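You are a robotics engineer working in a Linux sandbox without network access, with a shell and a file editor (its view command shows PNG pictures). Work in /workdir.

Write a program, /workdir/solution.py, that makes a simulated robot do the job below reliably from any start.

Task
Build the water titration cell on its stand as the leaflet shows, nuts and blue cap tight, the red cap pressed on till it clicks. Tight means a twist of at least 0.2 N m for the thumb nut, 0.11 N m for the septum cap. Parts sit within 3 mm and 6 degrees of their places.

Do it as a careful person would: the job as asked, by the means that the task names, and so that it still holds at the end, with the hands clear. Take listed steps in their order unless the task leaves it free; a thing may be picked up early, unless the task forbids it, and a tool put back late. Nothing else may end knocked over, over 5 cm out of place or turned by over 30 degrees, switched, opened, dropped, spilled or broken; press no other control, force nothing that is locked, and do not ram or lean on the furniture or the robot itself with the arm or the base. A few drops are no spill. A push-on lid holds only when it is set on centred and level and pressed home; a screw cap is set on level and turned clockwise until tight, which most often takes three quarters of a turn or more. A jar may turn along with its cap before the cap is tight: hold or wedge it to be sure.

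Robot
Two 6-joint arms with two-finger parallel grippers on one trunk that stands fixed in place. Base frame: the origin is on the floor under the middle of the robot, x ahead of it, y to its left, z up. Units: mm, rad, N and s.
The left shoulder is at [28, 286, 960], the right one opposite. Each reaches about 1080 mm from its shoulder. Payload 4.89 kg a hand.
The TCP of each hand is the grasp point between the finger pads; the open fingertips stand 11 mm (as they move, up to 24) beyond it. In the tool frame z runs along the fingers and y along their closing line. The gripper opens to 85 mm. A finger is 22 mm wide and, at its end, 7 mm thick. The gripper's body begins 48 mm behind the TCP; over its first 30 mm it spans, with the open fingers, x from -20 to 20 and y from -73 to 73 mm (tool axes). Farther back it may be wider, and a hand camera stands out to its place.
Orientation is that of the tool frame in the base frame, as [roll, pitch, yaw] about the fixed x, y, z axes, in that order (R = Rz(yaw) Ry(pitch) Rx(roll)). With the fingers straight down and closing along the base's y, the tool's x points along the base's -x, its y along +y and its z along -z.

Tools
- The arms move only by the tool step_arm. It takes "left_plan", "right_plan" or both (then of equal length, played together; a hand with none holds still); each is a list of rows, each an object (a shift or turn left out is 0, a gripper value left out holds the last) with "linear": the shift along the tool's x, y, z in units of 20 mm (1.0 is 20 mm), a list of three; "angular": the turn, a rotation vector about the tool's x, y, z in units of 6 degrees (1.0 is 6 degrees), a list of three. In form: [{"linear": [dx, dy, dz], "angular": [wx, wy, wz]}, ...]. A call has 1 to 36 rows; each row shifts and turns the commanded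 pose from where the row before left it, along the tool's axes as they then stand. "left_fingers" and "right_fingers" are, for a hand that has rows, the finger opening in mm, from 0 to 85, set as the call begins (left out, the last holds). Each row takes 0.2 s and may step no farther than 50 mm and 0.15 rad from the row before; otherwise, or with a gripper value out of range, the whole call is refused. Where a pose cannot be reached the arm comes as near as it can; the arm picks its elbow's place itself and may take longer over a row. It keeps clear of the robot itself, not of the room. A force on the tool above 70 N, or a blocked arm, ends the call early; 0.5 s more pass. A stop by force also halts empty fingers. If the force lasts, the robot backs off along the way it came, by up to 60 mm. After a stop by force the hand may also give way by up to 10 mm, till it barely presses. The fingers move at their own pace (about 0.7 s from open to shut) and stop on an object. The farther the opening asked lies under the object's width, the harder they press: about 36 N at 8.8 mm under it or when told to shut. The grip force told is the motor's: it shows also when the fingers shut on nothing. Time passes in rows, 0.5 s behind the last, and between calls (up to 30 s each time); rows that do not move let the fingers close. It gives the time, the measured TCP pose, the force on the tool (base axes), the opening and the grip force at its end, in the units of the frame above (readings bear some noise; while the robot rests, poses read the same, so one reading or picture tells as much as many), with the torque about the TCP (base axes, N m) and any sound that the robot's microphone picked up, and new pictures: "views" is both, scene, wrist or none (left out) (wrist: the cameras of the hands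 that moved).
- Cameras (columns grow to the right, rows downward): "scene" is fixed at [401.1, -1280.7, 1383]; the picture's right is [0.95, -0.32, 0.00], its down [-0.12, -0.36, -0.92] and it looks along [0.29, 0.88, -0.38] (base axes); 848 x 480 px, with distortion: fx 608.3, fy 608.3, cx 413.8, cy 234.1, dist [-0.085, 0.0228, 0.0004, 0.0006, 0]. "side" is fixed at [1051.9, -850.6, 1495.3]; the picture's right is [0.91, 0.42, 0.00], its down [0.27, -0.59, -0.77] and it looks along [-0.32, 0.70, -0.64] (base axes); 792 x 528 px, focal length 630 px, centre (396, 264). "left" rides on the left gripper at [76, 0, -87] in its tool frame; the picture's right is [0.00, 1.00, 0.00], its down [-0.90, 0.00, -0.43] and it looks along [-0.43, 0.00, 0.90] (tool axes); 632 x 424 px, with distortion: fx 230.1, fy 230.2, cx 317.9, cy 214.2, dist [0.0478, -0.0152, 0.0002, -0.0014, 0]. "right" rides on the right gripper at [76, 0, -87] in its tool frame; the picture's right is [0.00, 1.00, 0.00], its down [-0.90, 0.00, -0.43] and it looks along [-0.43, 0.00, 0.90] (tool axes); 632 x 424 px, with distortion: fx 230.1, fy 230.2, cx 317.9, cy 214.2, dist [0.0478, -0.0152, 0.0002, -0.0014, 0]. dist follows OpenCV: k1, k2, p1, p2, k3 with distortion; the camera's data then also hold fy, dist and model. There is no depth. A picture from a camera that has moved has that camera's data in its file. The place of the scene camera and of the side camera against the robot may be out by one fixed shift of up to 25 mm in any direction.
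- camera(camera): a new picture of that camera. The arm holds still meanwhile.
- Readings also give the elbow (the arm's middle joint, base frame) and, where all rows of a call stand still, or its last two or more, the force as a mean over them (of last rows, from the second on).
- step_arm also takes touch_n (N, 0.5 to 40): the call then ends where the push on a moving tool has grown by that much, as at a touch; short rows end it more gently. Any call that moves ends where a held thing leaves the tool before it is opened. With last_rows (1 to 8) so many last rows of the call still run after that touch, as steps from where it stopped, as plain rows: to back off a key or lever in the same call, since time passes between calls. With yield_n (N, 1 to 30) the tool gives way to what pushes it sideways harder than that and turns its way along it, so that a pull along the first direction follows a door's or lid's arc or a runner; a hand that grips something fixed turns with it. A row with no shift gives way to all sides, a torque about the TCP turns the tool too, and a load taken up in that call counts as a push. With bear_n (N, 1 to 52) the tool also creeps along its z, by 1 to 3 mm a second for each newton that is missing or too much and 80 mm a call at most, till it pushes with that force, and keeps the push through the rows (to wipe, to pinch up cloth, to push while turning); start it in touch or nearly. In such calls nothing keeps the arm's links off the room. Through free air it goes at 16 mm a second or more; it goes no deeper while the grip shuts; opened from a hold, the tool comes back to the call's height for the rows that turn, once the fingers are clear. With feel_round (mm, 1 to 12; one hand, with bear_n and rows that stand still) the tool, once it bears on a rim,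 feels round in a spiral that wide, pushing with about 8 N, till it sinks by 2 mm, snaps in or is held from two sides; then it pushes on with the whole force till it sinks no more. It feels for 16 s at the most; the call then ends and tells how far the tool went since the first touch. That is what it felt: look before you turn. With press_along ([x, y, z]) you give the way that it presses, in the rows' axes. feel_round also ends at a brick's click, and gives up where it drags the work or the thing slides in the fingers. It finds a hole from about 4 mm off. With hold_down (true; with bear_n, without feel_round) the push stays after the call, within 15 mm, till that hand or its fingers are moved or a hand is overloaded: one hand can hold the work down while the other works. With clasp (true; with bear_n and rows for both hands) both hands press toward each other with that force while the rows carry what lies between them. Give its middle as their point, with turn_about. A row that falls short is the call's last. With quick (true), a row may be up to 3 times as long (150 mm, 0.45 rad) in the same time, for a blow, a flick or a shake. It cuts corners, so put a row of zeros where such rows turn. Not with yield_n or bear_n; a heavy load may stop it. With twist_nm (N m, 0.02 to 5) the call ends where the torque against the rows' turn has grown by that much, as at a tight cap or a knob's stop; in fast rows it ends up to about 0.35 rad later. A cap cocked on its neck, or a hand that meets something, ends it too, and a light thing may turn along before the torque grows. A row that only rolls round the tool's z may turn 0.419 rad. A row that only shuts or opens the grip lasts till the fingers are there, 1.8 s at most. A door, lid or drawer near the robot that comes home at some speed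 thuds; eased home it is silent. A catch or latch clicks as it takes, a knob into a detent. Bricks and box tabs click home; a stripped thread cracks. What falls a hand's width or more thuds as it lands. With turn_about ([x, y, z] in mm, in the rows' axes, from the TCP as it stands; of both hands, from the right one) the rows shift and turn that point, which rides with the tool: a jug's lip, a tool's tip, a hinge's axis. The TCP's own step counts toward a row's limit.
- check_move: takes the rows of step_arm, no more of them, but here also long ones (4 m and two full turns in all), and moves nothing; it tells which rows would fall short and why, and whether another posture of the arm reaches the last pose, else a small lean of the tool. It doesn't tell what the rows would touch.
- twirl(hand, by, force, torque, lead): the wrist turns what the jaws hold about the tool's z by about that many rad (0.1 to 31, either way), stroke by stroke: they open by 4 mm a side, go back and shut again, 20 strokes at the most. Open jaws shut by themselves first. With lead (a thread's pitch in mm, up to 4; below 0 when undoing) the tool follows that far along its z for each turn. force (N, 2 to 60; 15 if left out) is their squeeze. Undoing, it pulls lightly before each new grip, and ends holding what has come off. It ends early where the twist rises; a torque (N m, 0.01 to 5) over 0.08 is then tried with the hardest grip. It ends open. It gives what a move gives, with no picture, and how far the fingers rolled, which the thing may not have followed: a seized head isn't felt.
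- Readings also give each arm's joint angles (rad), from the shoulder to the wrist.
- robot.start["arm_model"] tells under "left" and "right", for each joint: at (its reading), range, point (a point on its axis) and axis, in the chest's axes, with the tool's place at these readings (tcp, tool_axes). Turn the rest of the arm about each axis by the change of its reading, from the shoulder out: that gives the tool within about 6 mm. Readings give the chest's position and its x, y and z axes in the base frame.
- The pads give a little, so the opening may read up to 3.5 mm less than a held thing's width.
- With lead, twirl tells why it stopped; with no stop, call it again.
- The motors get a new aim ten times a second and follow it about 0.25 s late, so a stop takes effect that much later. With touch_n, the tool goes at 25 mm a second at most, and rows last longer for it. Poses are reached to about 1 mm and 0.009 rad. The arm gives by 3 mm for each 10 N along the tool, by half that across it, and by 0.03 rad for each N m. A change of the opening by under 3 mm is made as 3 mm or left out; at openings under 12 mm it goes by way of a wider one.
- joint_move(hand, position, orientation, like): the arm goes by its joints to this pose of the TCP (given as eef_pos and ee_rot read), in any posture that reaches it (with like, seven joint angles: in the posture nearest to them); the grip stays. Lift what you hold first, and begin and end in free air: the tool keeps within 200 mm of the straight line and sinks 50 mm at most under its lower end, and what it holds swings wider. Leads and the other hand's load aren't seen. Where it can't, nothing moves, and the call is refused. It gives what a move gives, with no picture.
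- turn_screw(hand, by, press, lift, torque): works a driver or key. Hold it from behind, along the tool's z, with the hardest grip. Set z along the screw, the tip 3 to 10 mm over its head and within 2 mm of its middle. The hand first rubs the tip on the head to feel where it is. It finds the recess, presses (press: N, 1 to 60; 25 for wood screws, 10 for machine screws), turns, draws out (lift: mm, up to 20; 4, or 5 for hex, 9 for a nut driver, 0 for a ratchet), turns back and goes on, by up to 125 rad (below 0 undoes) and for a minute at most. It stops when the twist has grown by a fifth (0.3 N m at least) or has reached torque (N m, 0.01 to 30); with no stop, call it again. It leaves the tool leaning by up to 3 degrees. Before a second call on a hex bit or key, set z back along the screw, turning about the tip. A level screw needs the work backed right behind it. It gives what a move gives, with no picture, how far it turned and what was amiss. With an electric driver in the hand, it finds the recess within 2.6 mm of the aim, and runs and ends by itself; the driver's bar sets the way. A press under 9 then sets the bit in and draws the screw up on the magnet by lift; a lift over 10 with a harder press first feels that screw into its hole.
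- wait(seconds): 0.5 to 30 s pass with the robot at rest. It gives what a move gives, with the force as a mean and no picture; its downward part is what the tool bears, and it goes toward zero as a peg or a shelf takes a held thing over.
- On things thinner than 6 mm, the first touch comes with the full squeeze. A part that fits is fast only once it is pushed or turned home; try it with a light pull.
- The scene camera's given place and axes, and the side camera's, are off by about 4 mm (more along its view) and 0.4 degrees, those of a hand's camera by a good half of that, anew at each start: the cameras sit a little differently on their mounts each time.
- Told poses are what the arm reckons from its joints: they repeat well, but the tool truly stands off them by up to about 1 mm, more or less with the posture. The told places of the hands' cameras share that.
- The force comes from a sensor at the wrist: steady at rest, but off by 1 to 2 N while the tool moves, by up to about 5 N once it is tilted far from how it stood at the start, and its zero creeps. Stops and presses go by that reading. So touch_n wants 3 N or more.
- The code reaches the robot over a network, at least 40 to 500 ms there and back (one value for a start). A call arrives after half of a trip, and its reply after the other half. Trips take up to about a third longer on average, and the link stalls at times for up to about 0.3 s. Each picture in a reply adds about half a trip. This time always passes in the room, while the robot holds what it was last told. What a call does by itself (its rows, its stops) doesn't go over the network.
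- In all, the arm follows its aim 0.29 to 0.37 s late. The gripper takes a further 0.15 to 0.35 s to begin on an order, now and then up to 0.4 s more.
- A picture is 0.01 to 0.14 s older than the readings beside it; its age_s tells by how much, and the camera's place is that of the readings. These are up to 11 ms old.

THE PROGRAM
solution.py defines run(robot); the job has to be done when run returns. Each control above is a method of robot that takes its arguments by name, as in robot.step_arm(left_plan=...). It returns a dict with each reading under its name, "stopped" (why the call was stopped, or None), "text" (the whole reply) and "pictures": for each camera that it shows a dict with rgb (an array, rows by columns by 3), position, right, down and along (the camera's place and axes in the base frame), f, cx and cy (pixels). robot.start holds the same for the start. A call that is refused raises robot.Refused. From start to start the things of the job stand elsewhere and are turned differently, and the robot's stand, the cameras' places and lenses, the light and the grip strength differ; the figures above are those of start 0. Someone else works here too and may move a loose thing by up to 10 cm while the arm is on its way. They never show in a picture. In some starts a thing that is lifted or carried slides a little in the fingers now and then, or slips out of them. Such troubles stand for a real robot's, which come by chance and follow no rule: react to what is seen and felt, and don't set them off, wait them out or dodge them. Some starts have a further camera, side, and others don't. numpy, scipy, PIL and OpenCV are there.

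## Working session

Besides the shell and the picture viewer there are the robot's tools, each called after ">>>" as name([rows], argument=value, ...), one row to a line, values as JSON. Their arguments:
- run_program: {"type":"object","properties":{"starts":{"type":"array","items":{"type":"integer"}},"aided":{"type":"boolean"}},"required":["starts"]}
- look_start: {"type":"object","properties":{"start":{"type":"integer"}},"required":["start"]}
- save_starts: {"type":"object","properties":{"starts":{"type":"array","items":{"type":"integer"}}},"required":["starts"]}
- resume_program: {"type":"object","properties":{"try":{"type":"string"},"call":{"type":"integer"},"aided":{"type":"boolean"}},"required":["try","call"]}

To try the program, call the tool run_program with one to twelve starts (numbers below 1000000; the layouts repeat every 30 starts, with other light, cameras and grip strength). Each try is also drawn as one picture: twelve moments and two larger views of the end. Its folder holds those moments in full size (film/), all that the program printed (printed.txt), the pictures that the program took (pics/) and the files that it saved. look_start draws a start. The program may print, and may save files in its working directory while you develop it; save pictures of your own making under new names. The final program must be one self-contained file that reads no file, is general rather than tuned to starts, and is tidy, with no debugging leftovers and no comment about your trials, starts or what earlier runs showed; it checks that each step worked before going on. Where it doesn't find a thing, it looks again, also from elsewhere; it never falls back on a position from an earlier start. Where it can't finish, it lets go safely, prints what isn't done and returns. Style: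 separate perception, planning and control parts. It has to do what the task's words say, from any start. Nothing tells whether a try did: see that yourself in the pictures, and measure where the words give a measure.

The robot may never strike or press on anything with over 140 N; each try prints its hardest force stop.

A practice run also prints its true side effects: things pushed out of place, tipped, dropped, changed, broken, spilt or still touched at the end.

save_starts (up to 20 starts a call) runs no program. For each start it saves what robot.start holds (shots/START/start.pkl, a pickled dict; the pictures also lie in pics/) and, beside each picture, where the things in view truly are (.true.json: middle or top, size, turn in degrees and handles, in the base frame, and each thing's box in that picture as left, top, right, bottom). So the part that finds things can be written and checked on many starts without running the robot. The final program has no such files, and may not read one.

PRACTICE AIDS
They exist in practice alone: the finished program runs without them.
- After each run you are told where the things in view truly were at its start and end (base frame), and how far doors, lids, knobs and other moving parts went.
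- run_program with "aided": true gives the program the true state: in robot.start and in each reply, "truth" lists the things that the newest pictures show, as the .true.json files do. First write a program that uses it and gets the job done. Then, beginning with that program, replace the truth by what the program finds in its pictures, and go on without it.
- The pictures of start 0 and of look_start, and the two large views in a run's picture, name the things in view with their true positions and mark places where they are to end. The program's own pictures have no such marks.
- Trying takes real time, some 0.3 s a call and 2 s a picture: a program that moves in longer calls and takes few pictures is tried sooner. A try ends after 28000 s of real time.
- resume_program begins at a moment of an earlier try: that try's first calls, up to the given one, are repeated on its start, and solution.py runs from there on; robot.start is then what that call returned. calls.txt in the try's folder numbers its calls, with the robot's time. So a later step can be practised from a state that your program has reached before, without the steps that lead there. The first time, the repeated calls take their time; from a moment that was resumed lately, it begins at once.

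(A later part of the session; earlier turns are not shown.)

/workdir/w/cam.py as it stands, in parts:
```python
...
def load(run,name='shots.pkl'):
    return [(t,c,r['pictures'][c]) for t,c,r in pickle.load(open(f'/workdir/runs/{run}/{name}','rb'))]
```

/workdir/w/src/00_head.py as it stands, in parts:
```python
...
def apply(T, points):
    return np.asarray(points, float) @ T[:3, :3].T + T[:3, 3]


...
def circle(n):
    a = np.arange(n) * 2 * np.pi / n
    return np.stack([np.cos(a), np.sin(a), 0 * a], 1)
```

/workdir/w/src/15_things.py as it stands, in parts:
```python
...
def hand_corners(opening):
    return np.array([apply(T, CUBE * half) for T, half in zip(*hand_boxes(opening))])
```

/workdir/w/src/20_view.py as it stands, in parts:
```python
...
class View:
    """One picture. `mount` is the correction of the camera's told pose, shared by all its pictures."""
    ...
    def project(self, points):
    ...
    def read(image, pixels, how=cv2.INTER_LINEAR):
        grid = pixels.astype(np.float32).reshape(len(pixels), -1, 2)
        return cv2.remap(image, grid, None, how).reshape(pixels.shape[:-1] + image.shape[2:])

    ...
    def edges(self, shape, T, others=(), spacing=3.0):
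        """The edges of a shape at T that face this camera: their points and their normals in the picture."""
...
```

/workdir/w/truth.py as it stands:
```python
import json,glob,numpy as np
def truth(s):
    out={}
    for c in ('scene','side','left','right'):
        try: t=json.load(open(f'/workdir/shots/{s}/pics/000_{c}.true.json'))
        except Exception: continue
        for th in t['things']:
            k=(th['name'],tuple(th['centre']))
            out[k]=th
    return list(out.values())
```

>>> run_program(starts=[0,1,6])

```text
start 0: the program ran to its end; ended at 30 s after 18 calls; force stops 0; side effects: none; picture: runs/012_start0/film.png
truly, at the start (base frame, mm): titration cell middle [769.0, 54.0, 780.0], turned 117.0 degrees; cell stirrer middle [814.0, -247.0, 745.0], turned -116.0 degrees; seal ring middle [1048.0, 291.0, 744.0], turned 91.0 degrees; cell cover middle [736.0, 237.0, 752.0], turned 3.0 degrees; septum middle [865.0, -424.0, 771.0], turned -105.0 degrees; electrode bush middle [687.0, -181.0, 752.0], turned -177.0 degrees; bored stopper middle [793.0, -457.0, 751.0], turned 2.0 degrees; indicator electrode middle [917.0, -414.0, 794.0], turned -105.0 degrees; drain tube middle [904.0, -459.0, 788.0], turned -105.0 degrees; generator electrode middle [702.0, -257.0, 783.0], turned 89.0 degrees; drying tube middle [997.0, -81.0, 775.0], turned -42.0 degrees; thumb nut middle [876.0, -236.0, 747.0], turned 155.0 degrees; thumb nut middle [773.0, -177.0, 747.0], turned 141.0 degrees; septum cap middle [989.0, -218.0, 750.0], turned -38.0 degrees; drying tube cap middle [712.0, -110.0, 746.0], turned 175.0 degrees; electrode holder middle [899.0, -386.0, 755.0], turned -105.0 degrees
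truly, at the end (base frame, mm): titration cell middle [769.0, 54.0, 780.0], turned 117.0 degrees; cell stirrer middle [814.0, -247.0, 745.0], turned -116.0 degrees; seal ring middle [1048.0, 291.0, 744.0], turned 91.0 degrees; cell cover middle [736.0, 237.0, 752.0], turned 3.0 degrees; septum middle [865.0, -424.0, 771.0], turned -105.0 degrees; electrode bush middle [687.0, -181.0, 752.0], turned -177.0 degrees; bored stopper middle [793.0, -457.0, 751.0], turned 2.0 degrees; indicator electrode middle [917.0, -414.0, 794.0], turned -105.0 degrees; drain tube middle [904.0, -459.0, 788.0], turned -105.0 degrees; generator electrode middle [702.0, -257.0, 783.0], turned 89.0 degrees; drying tube middle [997.0, -81.0, 775.0], turned -42.0 degrees; thumb nut middle [876.0, -236.0, 747.0], turned 155.0 degrees; thumb nut middle [773.0, -177.0, 747.0], turned 141.0 degrees; septum cap middle [989.0, -218.0, 750.0], turned -38.0 degrees; drying tube cap middle [712.0, -110.0, 746.0], turned 175.0 degrees; electrode holder middle [899.0, -386.0, 755.0], turned -105.0 degrees

start 1: the program ran to its end; ended at 29 s after 18 calls; force stops 0; side effects: none; picture: runs/012_start1/film.png
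truly, at the start (base frame, mm): titration cell middle [949.0, 168.0, 780.0], turned -14.0 degrees; cell stirrer middle [931.0, -125.0, 745.0], turned -109.0 degrees; seal ring middle [872.0, 337.0, 744.0], turned 33.0 degrees; cell cover middle [675.0, 315.0, 752.0], turned 70.0 degrees; septum middle [811.0, -278.0, 771.0], turned -90.0 degrees; electrode bush middle [918.0, -325.0, 752.0], turned 48.0 degrees; bored stopper middle [721.0, -2.0, 751.0], turned -54.0 degrees; indicator electrode middle [859.0, -256.0, 794.0], turned -90.0 degrees; drain tube middle [857.0, -302.0, 788.0], turned -90.0 degrees; generator electrode middle [641.0, -254.0, 783.0], turned 136.0 degrees; drying tube middle [635.0, -128.0, 775.0], turned -141.0 degrees; thumb nut middle [717.0, -71.0, 747.0], turned 176.0 degrees; thumb nut middle [851.0, -405.0, 747.0], turned 13.0 degrees; septum cap middle [628.0, 77.0, 750.0], turned 25.0 degrees; drying tube cap middle [689.0, 68.0, 746.0], turned 124.0 degrees; electrode holder middle [835.0, -233.0, 755.0], turned -90.0 degrees
truly, at the end (base frame, mm): titration cell middle [949.0, 168.0, 780.0], turned -14.0 degrees; cell stirrer middle [931.0, -125.0, 745.0], turned -109.0 degrees; seal ring middle [872.0, 337.0, 744.0], turned 33.0 degrees; cell cover middle [675.0, 315.0, 752.0], turned 70.0 degrees; septum middle [811.0, -278.0, 771.0], turned -90.0 degrees; electrode bush middle [918.0, -325.0, 752.0], turned 48.0 degrees; bored stopper middle [721.0, -2.0, 751.0], turned -54.0 degrees; indicator electrode middle [859.0, -256.0, 794.0], turned -90.0 degrees; drain tube middle [857.0, -302.0, 788.0], turned -90.0 degrees; generator electrode middle [641.0, -254.0, 783.0], turned 136.0 degrees; drying tube middle [635.0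, -128.0, 775.0], turned -141.0 degrees; thumb nut middle [717.0, -71.0, 747.0], turned 176.0 degrees; thumb nut middle [851.0, -405.0, 747.0], turned 13.0 degrees; septum cap middle [628.0, 77.0, 750.0], turned 25.0 degrees; drying tube cap middle [689.0, 68.0, 746.0], turned 124.0 degrees; electrode holder middle [835.0, -233.0, 755.0], turned -90.0 degrees

start 6: the program ran to its end; ended at 30 s after 18 calls; force stops 0; side effects: none; picture: runs/012_start6/film.png
truly, at the start (base frame, mm): titration cell middle [905.0, 217.0, 780.0], turned -88.0 degrees; cell stirrer middle [884.0, 121.0, 745.0], turned 85.0 degrees; seal ring middle [974.0, 444.0, 744.0], turned 173.0 degrees; cell cover middle [654.0, 335.0, 752.0], turned 130.0 degrees; septum middle [707.0, -249.0, 771.0], turned -103.0 degrees; electrode bush middle [844.0, -47.0, 752.0], turned -150.0 degrees; bored stopper middle [582.0, -225.0, 751.0], turned -131.0 degrees; indicator electrode middle [759.0, -237.0, 794.0], turned -103.0 degrees; drain tube middle [747.0, -282.0, 788.0], turned -103.0 degrees; generator electrode middle [578.0, -74.0, 783.0], turned 51.0 degrees; drying tube middle [919.0, -173.0, 775.0], turned 134.0 degrees; thumb nut middle [583.0, -5.0, 747.0], turned 166.0 degrees; thumb nut middle [654.0, 119.0, 747.0], turned -133.0 degrees; septum cap middle [564.0, 188.0, 750.0], turned -25.0 degrees; drying tube cap middle [574.0, -166.0, 746.0], turned -56.0 degrees; electrode holder middle [741.0, -209.0, 755.0], turned -103.0 degrees
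truly, at the end (base frame, mm): titration cell middle [905.0, 217.0, 780.0], turned -88.0 degrees; cell stirrer middle [884.0, 121.0, 745.0], turned 85.0 degrees; seal ring middle [974.0, 444.0, 744.0], turned 173.0 degrees; cell cover middle [654.0, 335.0, 752.0], turned 130.0 degrees; septum middle [707.0, -249.0, 771.0], turned -103.0 degrees; electrode bush middle [844.0, -47.0, 752.0], turned -150.0 degrees; bored stopper middle [582.0, -225.0, 751.0], turned -131.0 degrees; indicator electrode middle [759.0, -237.0, 794.0], turned -103.0 degrees; drain tube middle [747.0, -282.0, 788.0], turned -103.0 degrees; generator electrode middle [578.0, -74.0, 783.0], turned 51.0 degrees; drying tube middle [919.0, -173.0, 775.0], turned 134.0 degrees; thumb nut middle [583.0, -5.0, 747.0], turned 166.0 degrees; thumb nut middle [654.0, 119.0, 747.0], turned -133.0 degrees; septum cap middle [564.0, 188.0, 750.0], turned -25.0 degrees; drying tube cap middle [574.0, -166.0, 746.0], turned -56.0 degrees; electrode holder middle [741.0, -209.0, 755.0], turned -103.0 degrees
```

```bash
ls /workdir/runs
```

```text
003_start27
004_start0
005_start0
006_start26
007_start2
008_start2
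009_start2
010_start2
011_start0
011_start1
011_start25
012_start0
012_start1
012_start6
```

>>> run_program(starts=[7,9,13,18,19,20,25,27,28,23,2,3])

```text
start 7: the program ran to its end; ended at 36 s after 18 calls; force stops 0; side effects: none; picture: runs/013_start7/film.png
truly, at the start (base frame, mm): titration cell middle [864.0, 142.0, 780.0], turned 16.0 degrees; cell stirrer middle [645.0, -53.0, 745.0], turned 55.0 degrees; seal ring middle [778.0, 323.0, 744.0], turned -45.0 degrees; cell cover middle [648.0, 90.0, 752.0], turned 92.0 degrees; septum middle [830.0, -354.0, 771.0], turned -112.0 degrees; electrode bush middle [805.0, 53.0, 751.0], turned 171.0 degrees; bored stopper middle [736.0, -421.0, 751.0], turned 17.0 degrees; indicator electrode middle [884.0, -351.0, 794.0], turned -112.0 degrees; drain tube middle [865.0, -393.0, 788.0], turned -112.0 degrees; generator electrode middle [935.0, -15.0, 783.0], turned -101.0 degrees; drying tube middle [848.0, -459.0, 775.0], turned -59.0 degrees; thumb nut middle [794.0, -529.0, 747.0], turned 169.0 degrees; thumb nut middle [634.0, -171.0, 747.0], turned -105.0 degrees; septum cap middle [943.0, -78.0, 750.0], turned -153.0 degrees; drying tube cap middle [794.0, -478.0, 746.0], turned -152.0 degrees; electrode holder middle [870.0, -320.0, 755.0], turned -112.0 degrees
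truly, at the end (base frame, mm): titration cell middle [864.0, 142.0, 780.0], turned 16.0 degrees; cell stirrer middle [645.0, -53.0, 745.0], turned 55.0 degrees; seal ring middle [778.0, 323.0, 744.0], turned -45.0 degrees; cell cover middle [648.0, 90.0, 752.0], turned 92.0 degrees; septum middle [830.0, -354.0, 771.0], turned -112.0 degrees; electrode bush middle [805.0, 53.0, 751.0], turned 171.0 degrees; bored stopper middle [736.0, -421.0, 751.0], turned 17.0 degrees; indicator electrode middle [884.0, -351.0, 794.0], turned -112.0 degrees; drain tube middle [865.0, -393.0, 788.0], turned -112.0 degrees; generator electrode middle [935.0, -15.0, 783.0], turned -101.0 degrees; drying tube middle [848.0, -459.0, 775.0], turned -59.0 degrees; thumb nut middle [794.0, -529.0, 747.0], turned 169.0 degrees; thumb nut middle [634.0, -171.0, 747.0], turned -105.0 degrees; septum cap middle [943.0, -78.0, 750.0], turned -153.0 degrees; drying tube cap middle [794.0, -478.0, 746.0], turned -152.0 degrees; electrode holder middle [870.0, -320.0, 755.0], turned -112.0 degrees

start 9: the program ran to its end; ended at 30 s after 18 calls; force stops 0; side effects: none; picture: runs/013_start9/film.png
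truly, at the start (base frame, mm): titration cell middle [839.0, 168.0, 780.0], turned 51.0 degrees; cell stirrer middle [564.0, -107.0, 745.0], turned 110.0 degrees; seal ring middle [883.0, 403.0, 744.0], turned -168.0 degrees; cell cover middle [656.0, 356.0, 752.0], turned 112.0 degrees; septum middle [742.0, -336.0, 771.0], turned -90.0 degrees; electrode bush middle [753.0, 121.0, 752.0], turned 176.0 degrees; bored stopper middle [562.0, -291.0, 751.0], turned -135.0 degrees; indicator electrode middle [789.0, -313.0, 794.0], turned -90.0 degrees; drain tube middle [788.0, -359.0, 788.0], turned -90.0 degrees; generator electrode middle [644.0, -32.0, 783.0], turned -139.0 degrees; drying tube middle [629.0, -85.0, 775.0], turned -129.0 degrees; thumb nut middle [909.0, -79.0, 747.0], turned -27.0 degrees; thumb nut middle [656.0, -262.0, 747.0], turned -41.0 degrees; septum cap middle [564.0, -174.0, 750.0], turned -120.0 degrees; drying tube cap middle [657.0, -438.0, 746.0], turned -84.0 degrees; electrode holder middle [765.0, -290.0, 755.0], turned -90.0 degrees
truly, at the end (base frame, mm): titration cell middle [839.0, 168.0, 780.0], turned 51.0 degrees; cell stirrer middle [564.0, -107.0, 745.0], turned 110.0 degrees; seal ring middle [883.0, 403.0, 744.0], turned -168.0 degrees; cell cover middle [656.0, 356.0, 752.0], turned 112.0 degrees; septum middle [742.0, -336.0, 771.0], turned -90.0 degrees; electrode bush middle [753.0, 121.0, 752.0], turned 176.0 degrees; bored stopper middle [562.0, -291.0, 751.0], turned -135.0 degrees; indicator electrode middle [789.0, -313.0, 794.0], turned -90.0 degrees; drain tube middle [788.0, -359.0, 788.0], turned -90.0 degrees; generator electrode middle [644.0, -32.0, 783.0], turned -139.0 degrees; drying tube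 middle [629.0, -85.0, 775.0], turned -129.0 degrees; thumb nut middle [909.0, -79.0, 747.0], turned -27.0 degrees; thumb nut middle [656.0, -262.0, 747.0], turned -41.0 degrees; septum cap middle [564.0, -174.0, 750.0], turned -120.0 degrees; drying tube cap middle [657.0, -438.0, 746.0], turned -84.0 degrees; electrode holder middle [765.0, -290.0, 755.0], turned -90.0 degrees

start 13: the program ran to its end; ended at 27 s after 18 calls; force stops 0; side effects: none; picture: runs/013_start13/film.png
truly, at the start (base frame, mm): titration cell middle [874.0, 294.0, 780.0], turned 152.0 degrees; cell stirrer middle [690.0, 44.0, 745.0], turned -59.0 degrees; seal ring middle [855.0, 499.0, 744.0], turned -90.0 degrees; cell cover middle [688.0, 264.0, 752.0], turned -67.0 degrees; septum middle [725.0, -247.0, 771.0], turned -96.0 degrees; electrode bush middle [625.0, 126.0, 752.0], turned 7.0 degrees; bored stopper middle [932.0, -301.0, 751.0], turned -13.0 degrees; indicator electrode middle [775.0, -230.0, 794.0], turned -96.0 degrees; drain tube middle [769.0, -276.0, 788.0], turned -96.0 degrees; generator electrode middle [940.0, -95.0, 783.0], turned -45.0 degrees; drying tube middle [867.0, -80.0, 751.0], turned 179.0 degrees; thumb nut middle [680.0, 121.0, 747.0], turned -30.0 degrees; thumb nut middle [1042.0, -194.0, 747.0], turned 65.0 degrees; septum cap middle [623.0, -100.0, 750.0], turned -71.0 degrees; drying tube cap middle [852.0, -237.0, 746.0], turned -25.0 degrees; electrode holder middle [753.0, -204.0, 755.0], turned -96.0 degrees
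truly, at the end (base frame, mm): titration cell middle [874.0, 294.0, 780.0], turned 152.0 degrees; cell stirrer middle [690.0, 44.0, 745.0], turned -59.0 degrees; seal ring middle [855.0, 499.0, 744.0], turned -90.0 degrees; cell cover middle [688.0, 264.0, 752.0], turned -67.0 degrees; septum middle [725.0, -247.0, 771.0], turned -96.0 degrees; electrode bush middle [625.0, 126.0, 752.0], turned 7.0 degrees; bored stopper middle [932.0, -301.0, 751.0], turned -13.0 degrees; indicator electrode middle [775.0, -230.0, 794.0], turned -96.0 degrees; drain tube middle [769.0, -276.0, 788.0], turned -96.0 degrees; generator electrode middle [940.0, -95.0, 783.0], turned -45.0 degrees; drying tube middle [867.0, -80.0, 751.0], turned 179.0 degrees; thumb nut middle [680.0, 121.0, 747.0], turned -30.0 degrees; thumb nut middle [1042.0, -194.0, 747.0], turned 65.0 degrees; septum cap middle [623.0, -100.0, 750.0], turned -71.0 degrees; drying tube cap middle [852.0, -237.0, 746.0], turned -25.0 degrees; electrode holder middle [753.0, -204.0, 755.0], turned -96.0 degrees

start 18: the program ran to its end; ended at 30 s after 18 calls; force stops 0; side effects: none; picture: runs/013_start18/film.png
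truly, at the start (base frame, mm): titration cell middle [654.0, 54.0, 780.0], turned 1.0 degrees; cell stirrer middle [653.0, -130.0, 745.0], turned -125.0 degrees; seal ring middle [908.0, 317.0, 744.0], turned -7.0 degrees; cell cover middle [676.0, 239.0, 752.0], turned -93.0 degrees; septum middle [824.0, -305.0, 771.0], turned -91.0 degrees; electrode bush middle [929.0, -402.0, 752.0], turned -121.0 degrees; bored stopper middle [752.0, -436.0, 751.0], turned -94.0 degrees; indicator electrode middle [872.0, -283.0, 794.0], turned -91.0 degrees; drain tube middle [870.0, -329.0, 788.0], turned -91.0 degrees; generator electrode middle [704.0, -61.0, 783.0], turned -3.0 degrees; drying tube middle [756.0, -161.0, 751.0], turned -176.0 degrees; thumb nut middle [755.0, -338.0, 747.0], turned 179.0 degrees; thumb nut middle [605.0, -176.0, 747.0], turned 127.0 degrees; septum cap middle [629.0, -237.0, 750.0], turned 2.0 degrees; drying tube cap middle [969.0, -325.0, 746.0], turned -166.0 degrees; electrode holder middle [849.0, -259.0, 755.0], turned -91.0 degrees
truly, at the end (base frame, mm): titration cell middle [654.0, 54.0, 780.0], turned 1.0 degrees; cell stirrer middle [653.0, -130.0, 745.0], turned -125.0 degrees; seal ring middle [908.0, 317.0, 744.0], turned -7.0 degrees; cell cover middle [676.0, 239.0, 752.0], turned -93.0 degrees; septum middle [824.0, -305.0, 771.0], turned -91.0 degrees; electrode bush middle [929.0, -402.0, 752.0], turned -121.0 degrees; bored stopper middle [752.0, -436.0, 751.0], turned -94.0 degrees; indicator electrode middle [872.0, -283.0, 794.0], turned -91.0 degrees; drain tube middle [870.0, -329.0, 788.0], turned -91.0 degrees; generator electrode middle [704.0, -61.0, 783.0], turned -3.0 degrees; drying tube middle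 [756.0, -161.0, 751.0], turned -176.0 degrees; thumb nut middle [755.0, -338.0, 747.0], turned 179.0 degrees; thumb nut middle [605.0, -176.0, 747.0], turned 127.0 degrees; septum cap middle [629.0, -237.0, 750.0], turned 2.0 degrees; drying tube cap middle [969.0, -325.0, 746.0], turned -166.0 degrees; electrode holder middle [849.0, -259.0, 755.0], turned -91.0 degrees

start 19: the program ran to its end; ended at 27 s after 18 calls; force stops 0; side effects: none; picture: runs/013_start19/film.png
truly, at the start (base frame, mm): titration cell middle [686.0, 226.0, 780.0], turned 116.0 degrees; cell stirrer middle [868.0, -76.0, 745.0], turned 64.0 degrees; seal ring middle [957.0, 321.0, 744.0], turned -159.0 degrees; cell cover middle [651.0, 396.0, 752.0], turned -171.0 degrees; septum middle [678.0, -277.0, 771.0], turned -85.0 degrees; electrode bush middle [636.0, -372.0, 752.0], turned -71.0 degrees; bored stopper middle [914.0, -105.0, 751.0], turned 58.0 degrees; indicator electrode middle [724.0, -251.0, 794.0], turned -85.0 degrees; drain tube middle [726.0, -297.0, 788.0], turned -85.0 degrees; generator electrode middle [627.0, 50.0, 783.0], turned 38.0 degrees; drying tube middle [702.0, -101.0, 751.0], turned -85.0 degrees; thumb nut middle [600.0, -75.0, 747.0], turned -11.0 degrees; thumb nut middle [666.0, -16.0, 747.0], turned 82.0 degrees; septum cap middle [550.0, -125.0, 750.0], turned 123.0 degrees; drying tube cap middle [613.0, -244.0, 746.0], turned 85.0 degrees; electrode holder middle [698.0, -230.0, 755.0], turned -85.0 degrees
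truly, at the end (base frame, mm): titration cell middle [686.0, 226.0, 780.0], turned 116.0 degrees; cell stirrer middle [868.0, -76.0, 745.0], turned 64.0 degrees; seal ring middle [957.0, 321.0, 744.0], turned -159.0 degrees; cell cover middle [651.0, 396.0, 752.0], turned -171.0 degrees; septum middle [678.0, -277.0, 771.0], turned -85.0 degrees; electrode bush middle [636.0, -372.0, 752.0], turned -71.0 degrees; bored stopper middle [914.0, -105.0, 751.0], turned 58.0 degrees; indicator electrode middle [724.0, -251.0, 794.0], turned -85.0 degrees; drain tube middle [726.0, -297.0, 788.0], turned -85.0 degrees; generator electrode middle [627.0, 50.0, 783.0], turned 38.0 degrees; drying tube middle [702.0, -101.0, 751.0], turned -85.0 degrees; thumb nut middle [600.0, -75.0, 747.0], turned -11.0 degrees; thumb nut middle [666.0, -16.0, 747.0], turned 82.0 degrees; septum cap middle [550.0, -125.0, 750.0], turned 123.0 degrees; drying tube cap middle [613.0, -244.0, 746.0], turned 85.0 degrees; electrode holder middle [698.0, -230.0, 755.0], turned -85.0 degrees

start 20: the program ran to its end; ended at 38 s after 20 calls; force stops 0; side effects: none; picture: runs/013_start20/film.png
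truly, at the start (base frame, mm): titration cell middle [831.0, 270.0, 780.0], turned -80.0 degrees; cell stirrer middle [603.0, 33.0, 745.0], turned -171.0 degrees; seal ring middle [838.0, 492.0, 744.0], turned 172.0 degrees; cell cover middle [583.0, 286.0, 752.0], turned 72.0 degrees; septum middle [795.0, -233.0, 771.0], turned -82.0 degrees; electrode bush middle [540.0, -127.0, 752.0], turned 58.0 degrees; bored stopper middle [910.0, 62.0, 751.0], turned -7.0 degrees; indicator electrode middle [840.0, -203.0, 794.0], turned -82.0 degrees; drain tube middle [845.0, -249.0, 788.0], turned -82.0 degrees; generator electrode middle [916.0, 173.0, 783.0], turned 57.0 degrees; drying tube middle [623.0, -8.0, 751.0], turned 15.0 degrees; thumb nut middle [676.0, 8.0, 747.0], turned -154.0 degrees; thumb nut middle [917.0, -114.0, 747.0], turned -145.0 degrees; septum cap middle [673.0, -150.0, 750.0], turned 59.0 degrees; drying tube cap middle [658.0, -338.0, 746.0], turned 61.0 degrees; electrode holder middle [813.0, -184.0, 755.0], turned -82.0 degrees
truly, at the end (base frame, mm): titration cell middle [831.0, 270.0, 780.0], turned -80.0 degrees; cell stirrer middle [603.0, 33.0, 745.0], turned -171.0 degrees; seal ring middle [838.0, 492.0, 744.0], turned 172.0 degrees; cell cover middle [583.0, 286.0, 752.0], turned 72.0 degrees; septum middle [795.0, -233.0, 771.0], turned -82.0 degrees; electrode bush middle [540.0, -127.0, 752.0], turned 58.0 degrees; bored stopper middle [910.0, 62.0, 751.0], turned -7.0 degrees; indicator electrode middle [840.0, -203.0, 794.0], turned -82.0 degrees; drain tube middle [845.0, -249.0, 788.0], turned -82.0 degrees; generator electrode middle [916.0, 173.0, 783.0], turned 57.0 degrees; drying tube middle [623.0, -8.0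, 751.0], turned 15.0 degrees; thumb nut middle [676.0, 8.0, 747.0], turned -154.0 degrees; thumb nut middle [917.0, -114.0, 747.0], turned -145.0 degrees; septum cap middle [673.0, -150.0, 750.0], turned 59.0 degrees; drying tube cap middle [658.0, -338.0, 746.0], turned 61.0 degrees; electrode holder middle [813.0, -184.0, 755.0], turned -82.0 degrees

start 25: the program crashed; ended at 40 s after 17 calls; force stops 0; side effects: none; picture: runs/013_start25/film.png
truly, at the start (base frame, mm): titration cell middle [749.0, -438.0, 780.0], turned -85.0 degrees; cell stirrer middle [548.0, -642.0, 745.0], turned -168.0 degrees; seal ring middle [973.0, -405.0, 744.0], turned -41.0 degrees; cell cover middle [622.0, -269.0, 752.0], turned 159.0 degrees; septum middle [351.0, -634.0, 771.0], turned -147.0 degrees; electrode bush middle [321.0, -773.0, 752.0], turned 65.0 degrees; bored stopper middle [432.0, -469.0, 751.0], turned -94.0 degrees; indicator electrode middle [397.0, -661.0, 794.0], turned -147.0 degrees; drain tube middle [357.0, -685.0, 788.0], turned -147.0 degrees; generator electrode middle [416.0, -410.0, 783.0], turned -21.0 degrees; drying tube middle [497.0, -439.0, 775.0], turned -102.0 degrees; thumb nut middle [597.0, -688.0, 747.0], turned -49.0 degrees; thumb nut middle [618.0, -632.0, 747.0], turned -81.0 degrees; septum cap middle [231.0, -580.0, 750.0], turned 13.0 degrees; drying tube cap middle [261.0, -706.0, 746.0], turned 15.0 degrees; beaker middle [418.0, -1096.0, 787.0], turned -115.0 degrees
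truly, at the end (base frame, mm): titration cell middle [749.0, -438.0, 780.0], turned -85.0 degrees; cell stirrer middle [548.0, -642.0, 745.0], turned -168.0 degrees; seal ring middle [973.0, -405.0, 744.0], turned -41.0 degrees; cell cover middle [622.0, -269.0, 752.0], turned 159.0 degrees; septum middle [351.0, -634.0, 771.0], turned -147.0 degrees; electrode bush middle [321.0, -773.0, 752.0], turned 65.0 degrees; bored stopper middle [432.0, -469.0, 751.0], turned -94.0 degrees; indicator electrode middle [397.0, -661.0, 794.0], turned -147.0 degrees; drain tube middle [357.0, -685.0, 788.0], turned -147.0 degrees; generator electrode middle [416.0, -410.0, 783.0], turned -21.0 degrees; drying tube middle [497.0, -439.0, 775.0], turned -102.0 degrees; thumb nut middle [597.0, -688.0, 747.0], turned -49.0 degrees; thumb nut middle [618.0, -632.0, 747.0], turned -81.0 degrees; septum cap middle [231.0, -580.0, 750.0], turned 13.0 degrees; drying tube cap middle [261.0, -706.0, 746.0], turned 15.0 degrees; electrode holder middle [403.0, -629.0, 755.0], turned -147.0 degrees
Traceback (most recent call last):
  File "solution.py", line 778, in run
    a.follow(way, still=1); a.look()
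    ~~~~~~~~^^^^^^^^^^^^^^
  File "solution.py", line 722, in follow
    raise Trouble(f'the {self.hand} arm did not get through: {stopped or "it fell short"}')
<run_path>.Trouble: the left arm did not get through: it fell short

start 27: the program ran to its end; ended at 27 s after 18 calls; force stops 0; side effects: none; picture: runs/013_start27/film.png
truly, at the start (base frame, mm): titration cell middle [932.0, 95.0, 780.0], turned -40.0 degrees; cell stirrer middle [664.0, 70.0, 745.0], turned 175.0 degrees; seal ring middle [888.0, 393.0, 744.0], turned 19.0 degrees; cell cover middle [698.0, 290.0, 752.0], turned 116.0 degrees; septum middle [817.0, -355.0, 771.0], turned -87.0 degrees; electrode bush middle [838.0, -170.0, 750.0], turned -8.0 degrees; bored stopper middle [760.0, -388.0, 751.0], turned -9.0 degrees; indicator electrode middle [864.0, -329.0, 794.0], turned -87.0 degrees; drain tube middle [865.0, -376.0, 788.0], turned -87.0 degrees; generator electrode middle [974.0, -317.0, 783.0], turned 30.0 degrees; drying tube middle [723.0, -34.0, 751.0], turned 38.0 degrees; thumb nut middle [676.0, -59.0, 747.0], turned 168.0 degrees; thumb nut middle [721.0, -222.0, 747.0], turned 154.0 degrees; septum cap middle [664.0, -258.0, 750.0], turned 50.0 degrees; drying tube cap middle [684.0, -105.0, 746.0], turned -8.0 degrees; electrode holder middle [839.0, -308.0, 755.0], turned -87.0 degrees
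truly, at the end (base frame, mm): titration cell middle [932.0, 95.0, 780.0], turned -40.0 degrees; cell stirrer middle [664.0, 70.0, 745.0], turned 175.0 degrees; seal ring middle [888.0, 393.0, 744.0], turned 19.0 degrees; cell cover middle [698.0, 290.0, 752.0], turned 116.0 degrees; septum middle [817.0, -355.0, 771.0], turned -87.0 degrees; electrode bush middle [838.0, -170.0, 750.0], turned -8.0 degrees; bored stopper middle [760.0, -388.0, 751.0], turned -9.0 degrees; indicator electrode middle [864.0, -329.0, 794.0], turned -87.0 degrees; drain tube middle [865.0, -376.0, 788.0], turned -87.0 degrees; generator electrode middle [974.0, -317.0, 783.0], turned 30.0 degrees; drying tube middle [723.0, -34.0, 751.0], turned 38.0 degrees; thumb nut middle [676.0, -59.0, 747.0], turned 168.0 degrees; thumb nut middle [721.0, -222.0, 747.0], turned 154.0 degrees; septum cap middle [664.0, -258.0, 750.0], turned 50.0 degrees; drying tube cap middle [684.0, -105.0, 746.0], turned -8.0 degrees; electrode holder middle [839.0, -308.0, 755.0], turned -87.0 degrees

start 28: the program ran to its end; ended at 29 s after 18 calls; force stops 0; side effects: none; picture: runs/013_start28/film.png
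truly, at the start (base frame, mm): titration cell middle [845.0, 137.0, 780.0], turned 124.0 degrees; cell stirrer middle [600.0, 226.0, 745.0], turned -154.0 degrees; seal ring middle [777.0, 362.0, 744.0], turned -179.0 degrees; cell cover middle [584.0, 373.0, 752.0], turned 61.0 degrees; septum middle [794.0, -302.0, 771.0], turned -92.0 degrees; electrode bush middle [618.0, -104.0, 752.0], turned 22.0 degrees; bored stopper middle [645.0, -339.0, 751.0], turned 97.0 degrees; indicator electrode middle [843.0, -280.0, 794.0], turned -92.0 degrees; drain tube middle [839.0, -327.0, 788.0], turned -92.0 degrees; generator electrode middle [598.0, -290.0, 783.0], turned -57.0 degrees; drying tube middle [819.0, -7.0, 775.0], turned 122.0 degrees; thumb nut middle [564.0, 34.0, 747.0], turned -165.0 degrees; thumb nut middle [664.0, -152.0, 747.0], turned 109.0 degrees; septum cap middle [561.0, -159.0, 750.0], turned -175.0 degrees; drying tube cap middle [496.0, -78.0, 746.0], turned 132.0 degrees; electrode holder middle [819.0, -256.0, 755.0], turned -92.0 degrees
truly, at the end (base frame, mm): titration cell middle [845.0, 137.0, 780.0], turned 124.0 degrees; cell stirrer middle [600.0, 226.0, 745.0], turned -154.0 degrees; seal ring middle [777.0, 362.0, 744.0], turned -179.0 degrees; cell cover middle [584.0, 373.0, 752.0], turned 61.0 degrees; septum middle [794.0, -302.0, 771.0], turned -92.0 degrees; electrode bush middle [618.0, -104.0, 752.0], turned 22.0 degrees; bored stopper middle [645.0, -339.0, 751.0], turned 97.0 degrees; indicator electrode middle [843.0, -280.0, 794.0], turned -92.0 degrees; drain tube middle [839.0, -327.0, 788.0], turned -92.0 degrees; generator electrode middle [598.0, -290.0, 783.0], turned -57.0 degrees; drying tube middle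 [819.0, -7.0, 775.0], turned 122.0 degrees; thumb nut middle [564.0, 34.0, 747.0], turned -165.0 degrees; thumb nut middle [664.0, -152.0, 747.0], turned 109.0 degrees; septum cap middle [561.0, -159.0, 750.0], turned -175.0 degrees; drying tube cap middle [496.0, -78.0, 746.0], turned 132.0 degrees; electrode holder middle [819.0, -256.0, 755.0], turned -92.0 degrees

start 23: the program ran to its end; ended at 34 s after 18 calls; force stops 0; side effects: none; picture: runs/013_start23/film.png
truly, at the start (base frame, mm): titration cell middle [948.0, 220.0, 780.0], turned 36.0 degrees; cell stirrer middle [723.0, -213.0, 745.0], turned -28.0 degrees; seal ring middle [820.0, 380.0, 744.0], turned 105.0 degrees; cell cover middle [733.0, 82.0, 752.0], turned 61.0 degrees; septum middle [828.0, -347.0, 771.0], turned -87.0 degrees; electrode bush middle [991.0, -403.0, 752.0], turned 161.0 degrees; bored stopper middle [671.0, -258.0, 751.0], turned -111.0 degrees; indicator electrode middle [875.0, -322.0, 794.0], turned -87.0 degrees; drain tube middle [876.0, -368.0, 788.0], turned -87.0 degrees; generator electrode middle [703.0, -63.0, 783.0], turned 149.0 degrees; drying tube middle [664.0, -212.0, 775.0], turned 89.0 degrees; thumb nut middle [737.0, -137.0, 747.0], turned -111.0 degrees; thumb nut middle [759.0, -409.0, 747.0], turned 116.0 degrees; septum cap middle [972.0, -312.0, 750.0], turned -33.0 degrees; drying tube cap middle [1019.0, -116.0, 746.0], turned 34.0 degrees; electrode holder middle [850.0, -300.0, 755.0], turned -87.0 degrees
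truly, at the end (base frame, mm): titration cell middle [948.0, 220.0, 780.0], turned 36.0 degrees; cell stirrer middle [723.0, -213.0, 745.0], turned -28.0 degrees; seal ring middle [820.0, 380.0, 744.0], turned 105.0 degrees; cell cover middle [733.0, 82.0, 752.0], turned 61.0 degrees; septum middle [828.0, -347.0, 771.0], turned -87.0 degrees; electrode bush middle [991.0, -403.0, 752.0], turned 161.0 degrees; bored stopper middle [671.0, -258.0, 751.0], turned -111.0 degrees; indicator electrode middle [875.0, -322.0, 794.0], turned -87.0 degrees; drain tube middle [876.0, -368.0, 788.0], turned -87.0 degrees; generator electrode middle [703.0, -63.0, 783.0], turned 149.0 degrees; drying tube middle [664.0, -212.0, 775.0], turned 89.0 degrees; thumb nut middle [737.0, -137.0, 747.0], turned -111.0 degrees; thumb nut middle [759.0, -409.0, 747.0], turned 116.0 degrees; septum cap middle [972.0, -312.0, 750.0], turned -33.0 degrees; drying tube cap middle [1019.0, -116.0, 746.0], turned 34.0 degrees; electrode holder middle [850.0, -300.0, 755.0], turned -87.0 degrees

start 2: the program ran to its end; ended at 27 s after 18 calls; force stops 0; side effects: none; picture: runs/013_start2/film.png
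truly, at the start (base frame, mm): titration cell middle [907.0, 165.0, 780.0], turned -128.0 degrees; cell stirrer middle [612.0, 85.0, 745.0], turned -175.0 degrees; seal ring middle [898.0, 346.0, 744.0], turned -1.0 degrees; cell cover middle [700.0, 281.0, 752.0], turned 119.0 degrees; septum middle [866.0, -381.0, 771.0], turned -74.0 degrees; electrode bush middle [618.0, -7.0, 752.0], turned 53.0 degrees; bored stopper middle [702.0, 11.0, 751.0], turned 163.0 degrees; indicator electrode middle [905.0, -346.0, 794.0], turned -74.0 degrees; drain tube middle [917.0, -391.0, 788.0], turned -74.0 degrees; generator electrode middle [710.0, -242.0, 783.0], turned 137.0 degrees; drying tube middle [733.0, -337.0, 775.0], turned 98.0 degrees; thumb nut middle [683.0, -56.0, 747.0], turned -10.0 degrees; thumb nut middle [703.0, -135.0, 747.0], turned 140.0 degrees; septum cap middle [625.0, -139.0, 750.0], turned -55.0 degrees; drying tube cap middle [660.0, -205.0, 746.0], turned 167.0 degrees
truly, at the end (base frame, mm): titration cell middle [907.0, 165.0, 780.0], turned -128.0 degrees; cell stirrer middle [612.0, 85.0, 745.0], turned -175.0 degrees; seal ring middle [898.0, 346.0, 744.0], turned -1.0 degrees; cell cover middle [700.0, 281.0, 752.0], turned 119.0 degrees; septum middle [866.0, -381.0, 771.0], turned -74.0 degrees; electrode bush middle [618.0, -7.0, 752.0], turned 53.0 degrees; bored stopper middle [702.0, 11.0, 751.0], turned 163.0 degrees; indicator electrode middle [905.0, -346.0, 794.0], turned -74.0 degrees; drain tube middle [917.0, -391.0, 788.0], turned -74.0 degrees; generator electrode middle [710.0, -242.0, 783.0], turned 137.0 degrees; drying tube middle [733.0, -337.0, 775.0], turned 98.0 degrees; thumb nut middle [683.0, -56.0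, 747.0], turned -10.0 degrees; thumb nut middle [703.0, -135.0, 747.0], turned 140.0 degrees; septum cap middle [625.0, -139.0, 750.0], turned -55.0 degrees; drying tube cap middle [660.0, -205.0, 746.0], turned 167.0 degrees; electrode holder middle [876.0, -330.0, 755.0], turned -74.0 degrees

start 3: the program ran to its end; ended at 32 s after 18 calls; force stops 0; side effects: none; picture: runs/013_start3/film.png
truly, at the start (base frame, mm): titration cell middle [953.0, 161.0, 780.0], turned 144.0 degrees; cell stirrer middle [782.0, 190.0, 745.0], turned -163.0 degrees; seal ring middle [852.0, 386.0, 744.0], turned 130.0 degrees; cell cover middle [659.0, 304.0, 752.0], turned 61.0 degrees; septum middle [800.0, -221.0, 771.0], turned -101.0 degrees; electrode bush middle [730.0, -287.0, 752.0], turned -145.0 degrees; bored stopper middle [798.0, -306.0, 751.0], turned -14.0 degrees; indicator electrode middle [852.0, -207.0, 794.0], turned -101.0 degrees; drain tube middle [842.0, -253.0, 788.0], turned -101.0 degrees; generator electrode middle [713.0, 11.0, 783.0], turned 63.0 degrees; drying tube middle [731.0, -55.0, 775.0], turned -17.0 degrees; thumb nut middle [918.0, -336.0, 747.0], turned -92.0 degrees; thumb nut middle [628.0, -297.0, 747.0], turned -131.0 degrees; septum cap middle [694.0, -143.0, 750.0], turned -70.0 degrees; drying tube cap middle [971.0, -64.0, 746.0], turned 130.0 degrees
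truly, at the end (base frame, mm): titration cell middle [953.0, 161.0, 780.0], turned 144.0 degrees; cell stirrer middle [782.0, 190.0, 745.0], turned -163.0 degrees; seal ring middle [852.0, 386.0, 744.0], turned 130.0 degrees; cell cover middle [659.0, 304.0, 752.0], turned 61.0 degrees; septum middle [800.0, -221.0, 771.0], turned -101.0 degrees; electrode bush middle [730.0, -287.0, 752.0], turned -145.0 degrees; bored stopper middle [798.0, -306.0, 751.0], turned -14.0 degrees; indicator electrode middle [852.0, -207.0, 794.0], turned -101.0 degrees; drain tube middle [842.0, -253.0, 788.0], turned -101.0 degrees; generator electrode middle [713.0, 11.0, 783.0], turned 63.0 degrees; drying tube middle [731.0, -55.0, 775.0], turned -17.0 degrees; thumb nut middle [918.0, -336.0, 747.0], turned -92.0 degrees; thumb nut middle [628.0, -297.0, 747.0], turned -131.0 degrees; septum cap middle [694.0, -143.0, 750.0], turned -70.0 degrees; drying tube cap middle [971.0, -64.0, 746.0], turned 130.0 degrees; electrode holder middle [832.0, -180.0, 755.0], turned -101.0 degrees
```

```bash
cd /workdir; cat runs/013_start25/log.txt | cut -c1-160; ls runs/013_start25 runs/013_start25/pics
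```

```text
stand 0.7122039714563216 [ 589.59 -508.81  740.  ] -135.2556598468282
   5s l [ 501.2  429.8 1090.2] off [ 1.2 -0.2  0.2] F [-0.8  0.5  0.5] T [-0.06 -0.12  0.01] w 85.1 0.0   
right 76.6278102043624 32
   12s r [ 806.  -159.6  957.3] off [-1.52  0.86 -0.7 ] F [ 0.2 -0.5  0. ] T [0.06 0.   0.02] w 85.1 0.1   
   shot 1
right 82.05972333724287 5
   15s r [ 930.2 -281.8  958. ] off [-0.52 -0.04  0.  ] F [ 0.1 -0.1 -0.2] T [0.02 0.02 0.01] w 85.1 0.0   
   shot 2
right 64.2001052493129 9
   18s r [ 722.1 -475.5  958.2] off [ 0.3  -0.75  0.2 ] F [ 0.7 -0.3 -0.1] T [0.04 0.09 0.01] w 85.1 0.1   
   shot 3
right 52.77094924547615 5
   21s r [ 616.2 -336.2  957.5] off [ 0.38  0.19 -0.5 ] F [ 0.7 -0.7 -0.1] T [0.1  0.08 0.  ] w 85.1 0.1   
   shot 4
right 33.78795654499165 7
   24s r [ 438.1 -512.   956.8] off [-0.15  0.37 -1.2 ] F [ 0.7 -0.8 -0.6] T [0.1  0.1  0.02] w 85.1 0.0   
   shot 5
right 48.44641030146494 5
   27s r [ 575.8 -620.6  957.8] off [ 0.14 -1.01 -0.2 ] F [ 0.2  0.  -0.1] T [0.   0.02 0.  ] w 85.1 0.0   
   shot 6
right 45.46713644076229 8
   30s r [ 380.2 -826.2  957.9] off [-0.62  0.58 -0.1 ] F [0.2 0.4 0.2] T [-0.03  0.01 -0.02] w 85.1 0.0   
   shot 7
   34s r [ 499.7 -430.5 1090.2] off [-0.3 -0.5  0.2] F [ 0.2  0.  -0.1] T [0.01 0.   0.01] w 85.1 0.0   
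left 359.62261167734033 34
   40s l [ 424.8 -325.5 1028.4] off [232.15 129.38  70.4 ] F [-1.  -0.1  0.7] T [ 0.01 -0.12  0.01] w 85.1 0.1   
runs/013_start25:
calls.txt
film
film.png
log.txt
pics
printed.txt
solution.py
views.pkl

runs/013_start25/pics:
000_left.json
000_left.png
000_right.json
000_right.png
000_scene.json
000_scene.png
000_side.json
000_side.png
004_right.json
004_right.png
006_right.json
006_right.png
009_right.json
009_right.png
011_right.json
011_right.png
014_right.json
014_right.png
016_right.json
016_right.png
019_right.json
019_right.png
```

```bash
cd /workdir; cat > w/off.py <<'EOF'
"""offline helper: loads the real source + saved views"""
import glob, pickle, os, sys, time
sys.path.insert(0, '/workdir/w')
src = ''.join(open(f).read() for f in sorted(glob.glob('/workdir/w/src/*.py')))
open('/tmp/all_src.py', 'w').write(src)
def log(*a): print(*a)
def trace(*a): pass
def keep(*a): pass
exec(compile(src, '/tmp/all_src.py', 'exec'))
np.set_printoptions(precision=2, suppress=True, linewidth=200)
from truth import truth
def shots(run):
    out = []
    with open(f'/workdir/runs/{run}/views.pkl', 'rb') as f:
        while True:
            try: d = pickle.load(f)
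            except EOFError: break
            d['picture']['rgb'] = cv2.imdecode(d['picture'].pop('png'), 1); out.append(d)
    return out
def view_of(d, mount=None, blocked=True):
    v = View(d['picture'], mount if mount is not None else d['mount'].copy(), apply(d['tool'], hand_corners(d['opening'])[:12]) if blocked else ())
    v.tool, v.opening, v.hand, v.raw = d['tool'], d['opening'], d['hand'], d['picture']['rgb']
    return v
SURVEYS = {int(p.split('start')[-1]): os.path.basename(p) for p in sorted(glob.glob('/workdir/runs/01[23]_start*'))}
def draw(view, items, scale=2, crop=None, colour=(0, 255, 0), others=()):
    im = cv2.resize(view.raw, None, fx=scale, fy=scale, interpolation=cv2.INTER_CUBIC)
    for shape, T in items:
        p, _ = view.edges(shape, T, others)
        if len(p):
            for u in view.project(p):
                cv2.circle(im, tuple(np.round(((u + 0.5) * scale - 0.5)).astype(int)), 0 if scale < 4 else 1, colour, -1)
    if crop is not None:
        c = (view.project(crop[0]) + 0.5) * scale; r = crop[1] * scale
        im = cv2.getRectSubPix(im, (2 * r, 2 * r), (float(round(c[0])) - 0.5, float(round(c[1])) - 0.5))
    return im
def sheet(ims, cols, path):
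    ims = list(ims); ims += [ims[0] * 0] * (-len(ims) % cols)
    cv2.imwrite(path, np.vstack([np.hstack(ims[i:i + cols]) for i in range(0, len(ims), cols)])[..., ::-1])
EOF
python3 -c "
import sys; sys.path.insert(0,'w')
from off import *
sheet([d['picture']['rgb'] for d in shots(SURVEYS[27])]+[shots(SURVEYS[9])[3]['picture']['rgb']],3,'w/a.png')
"
```

```text
(no output)
```

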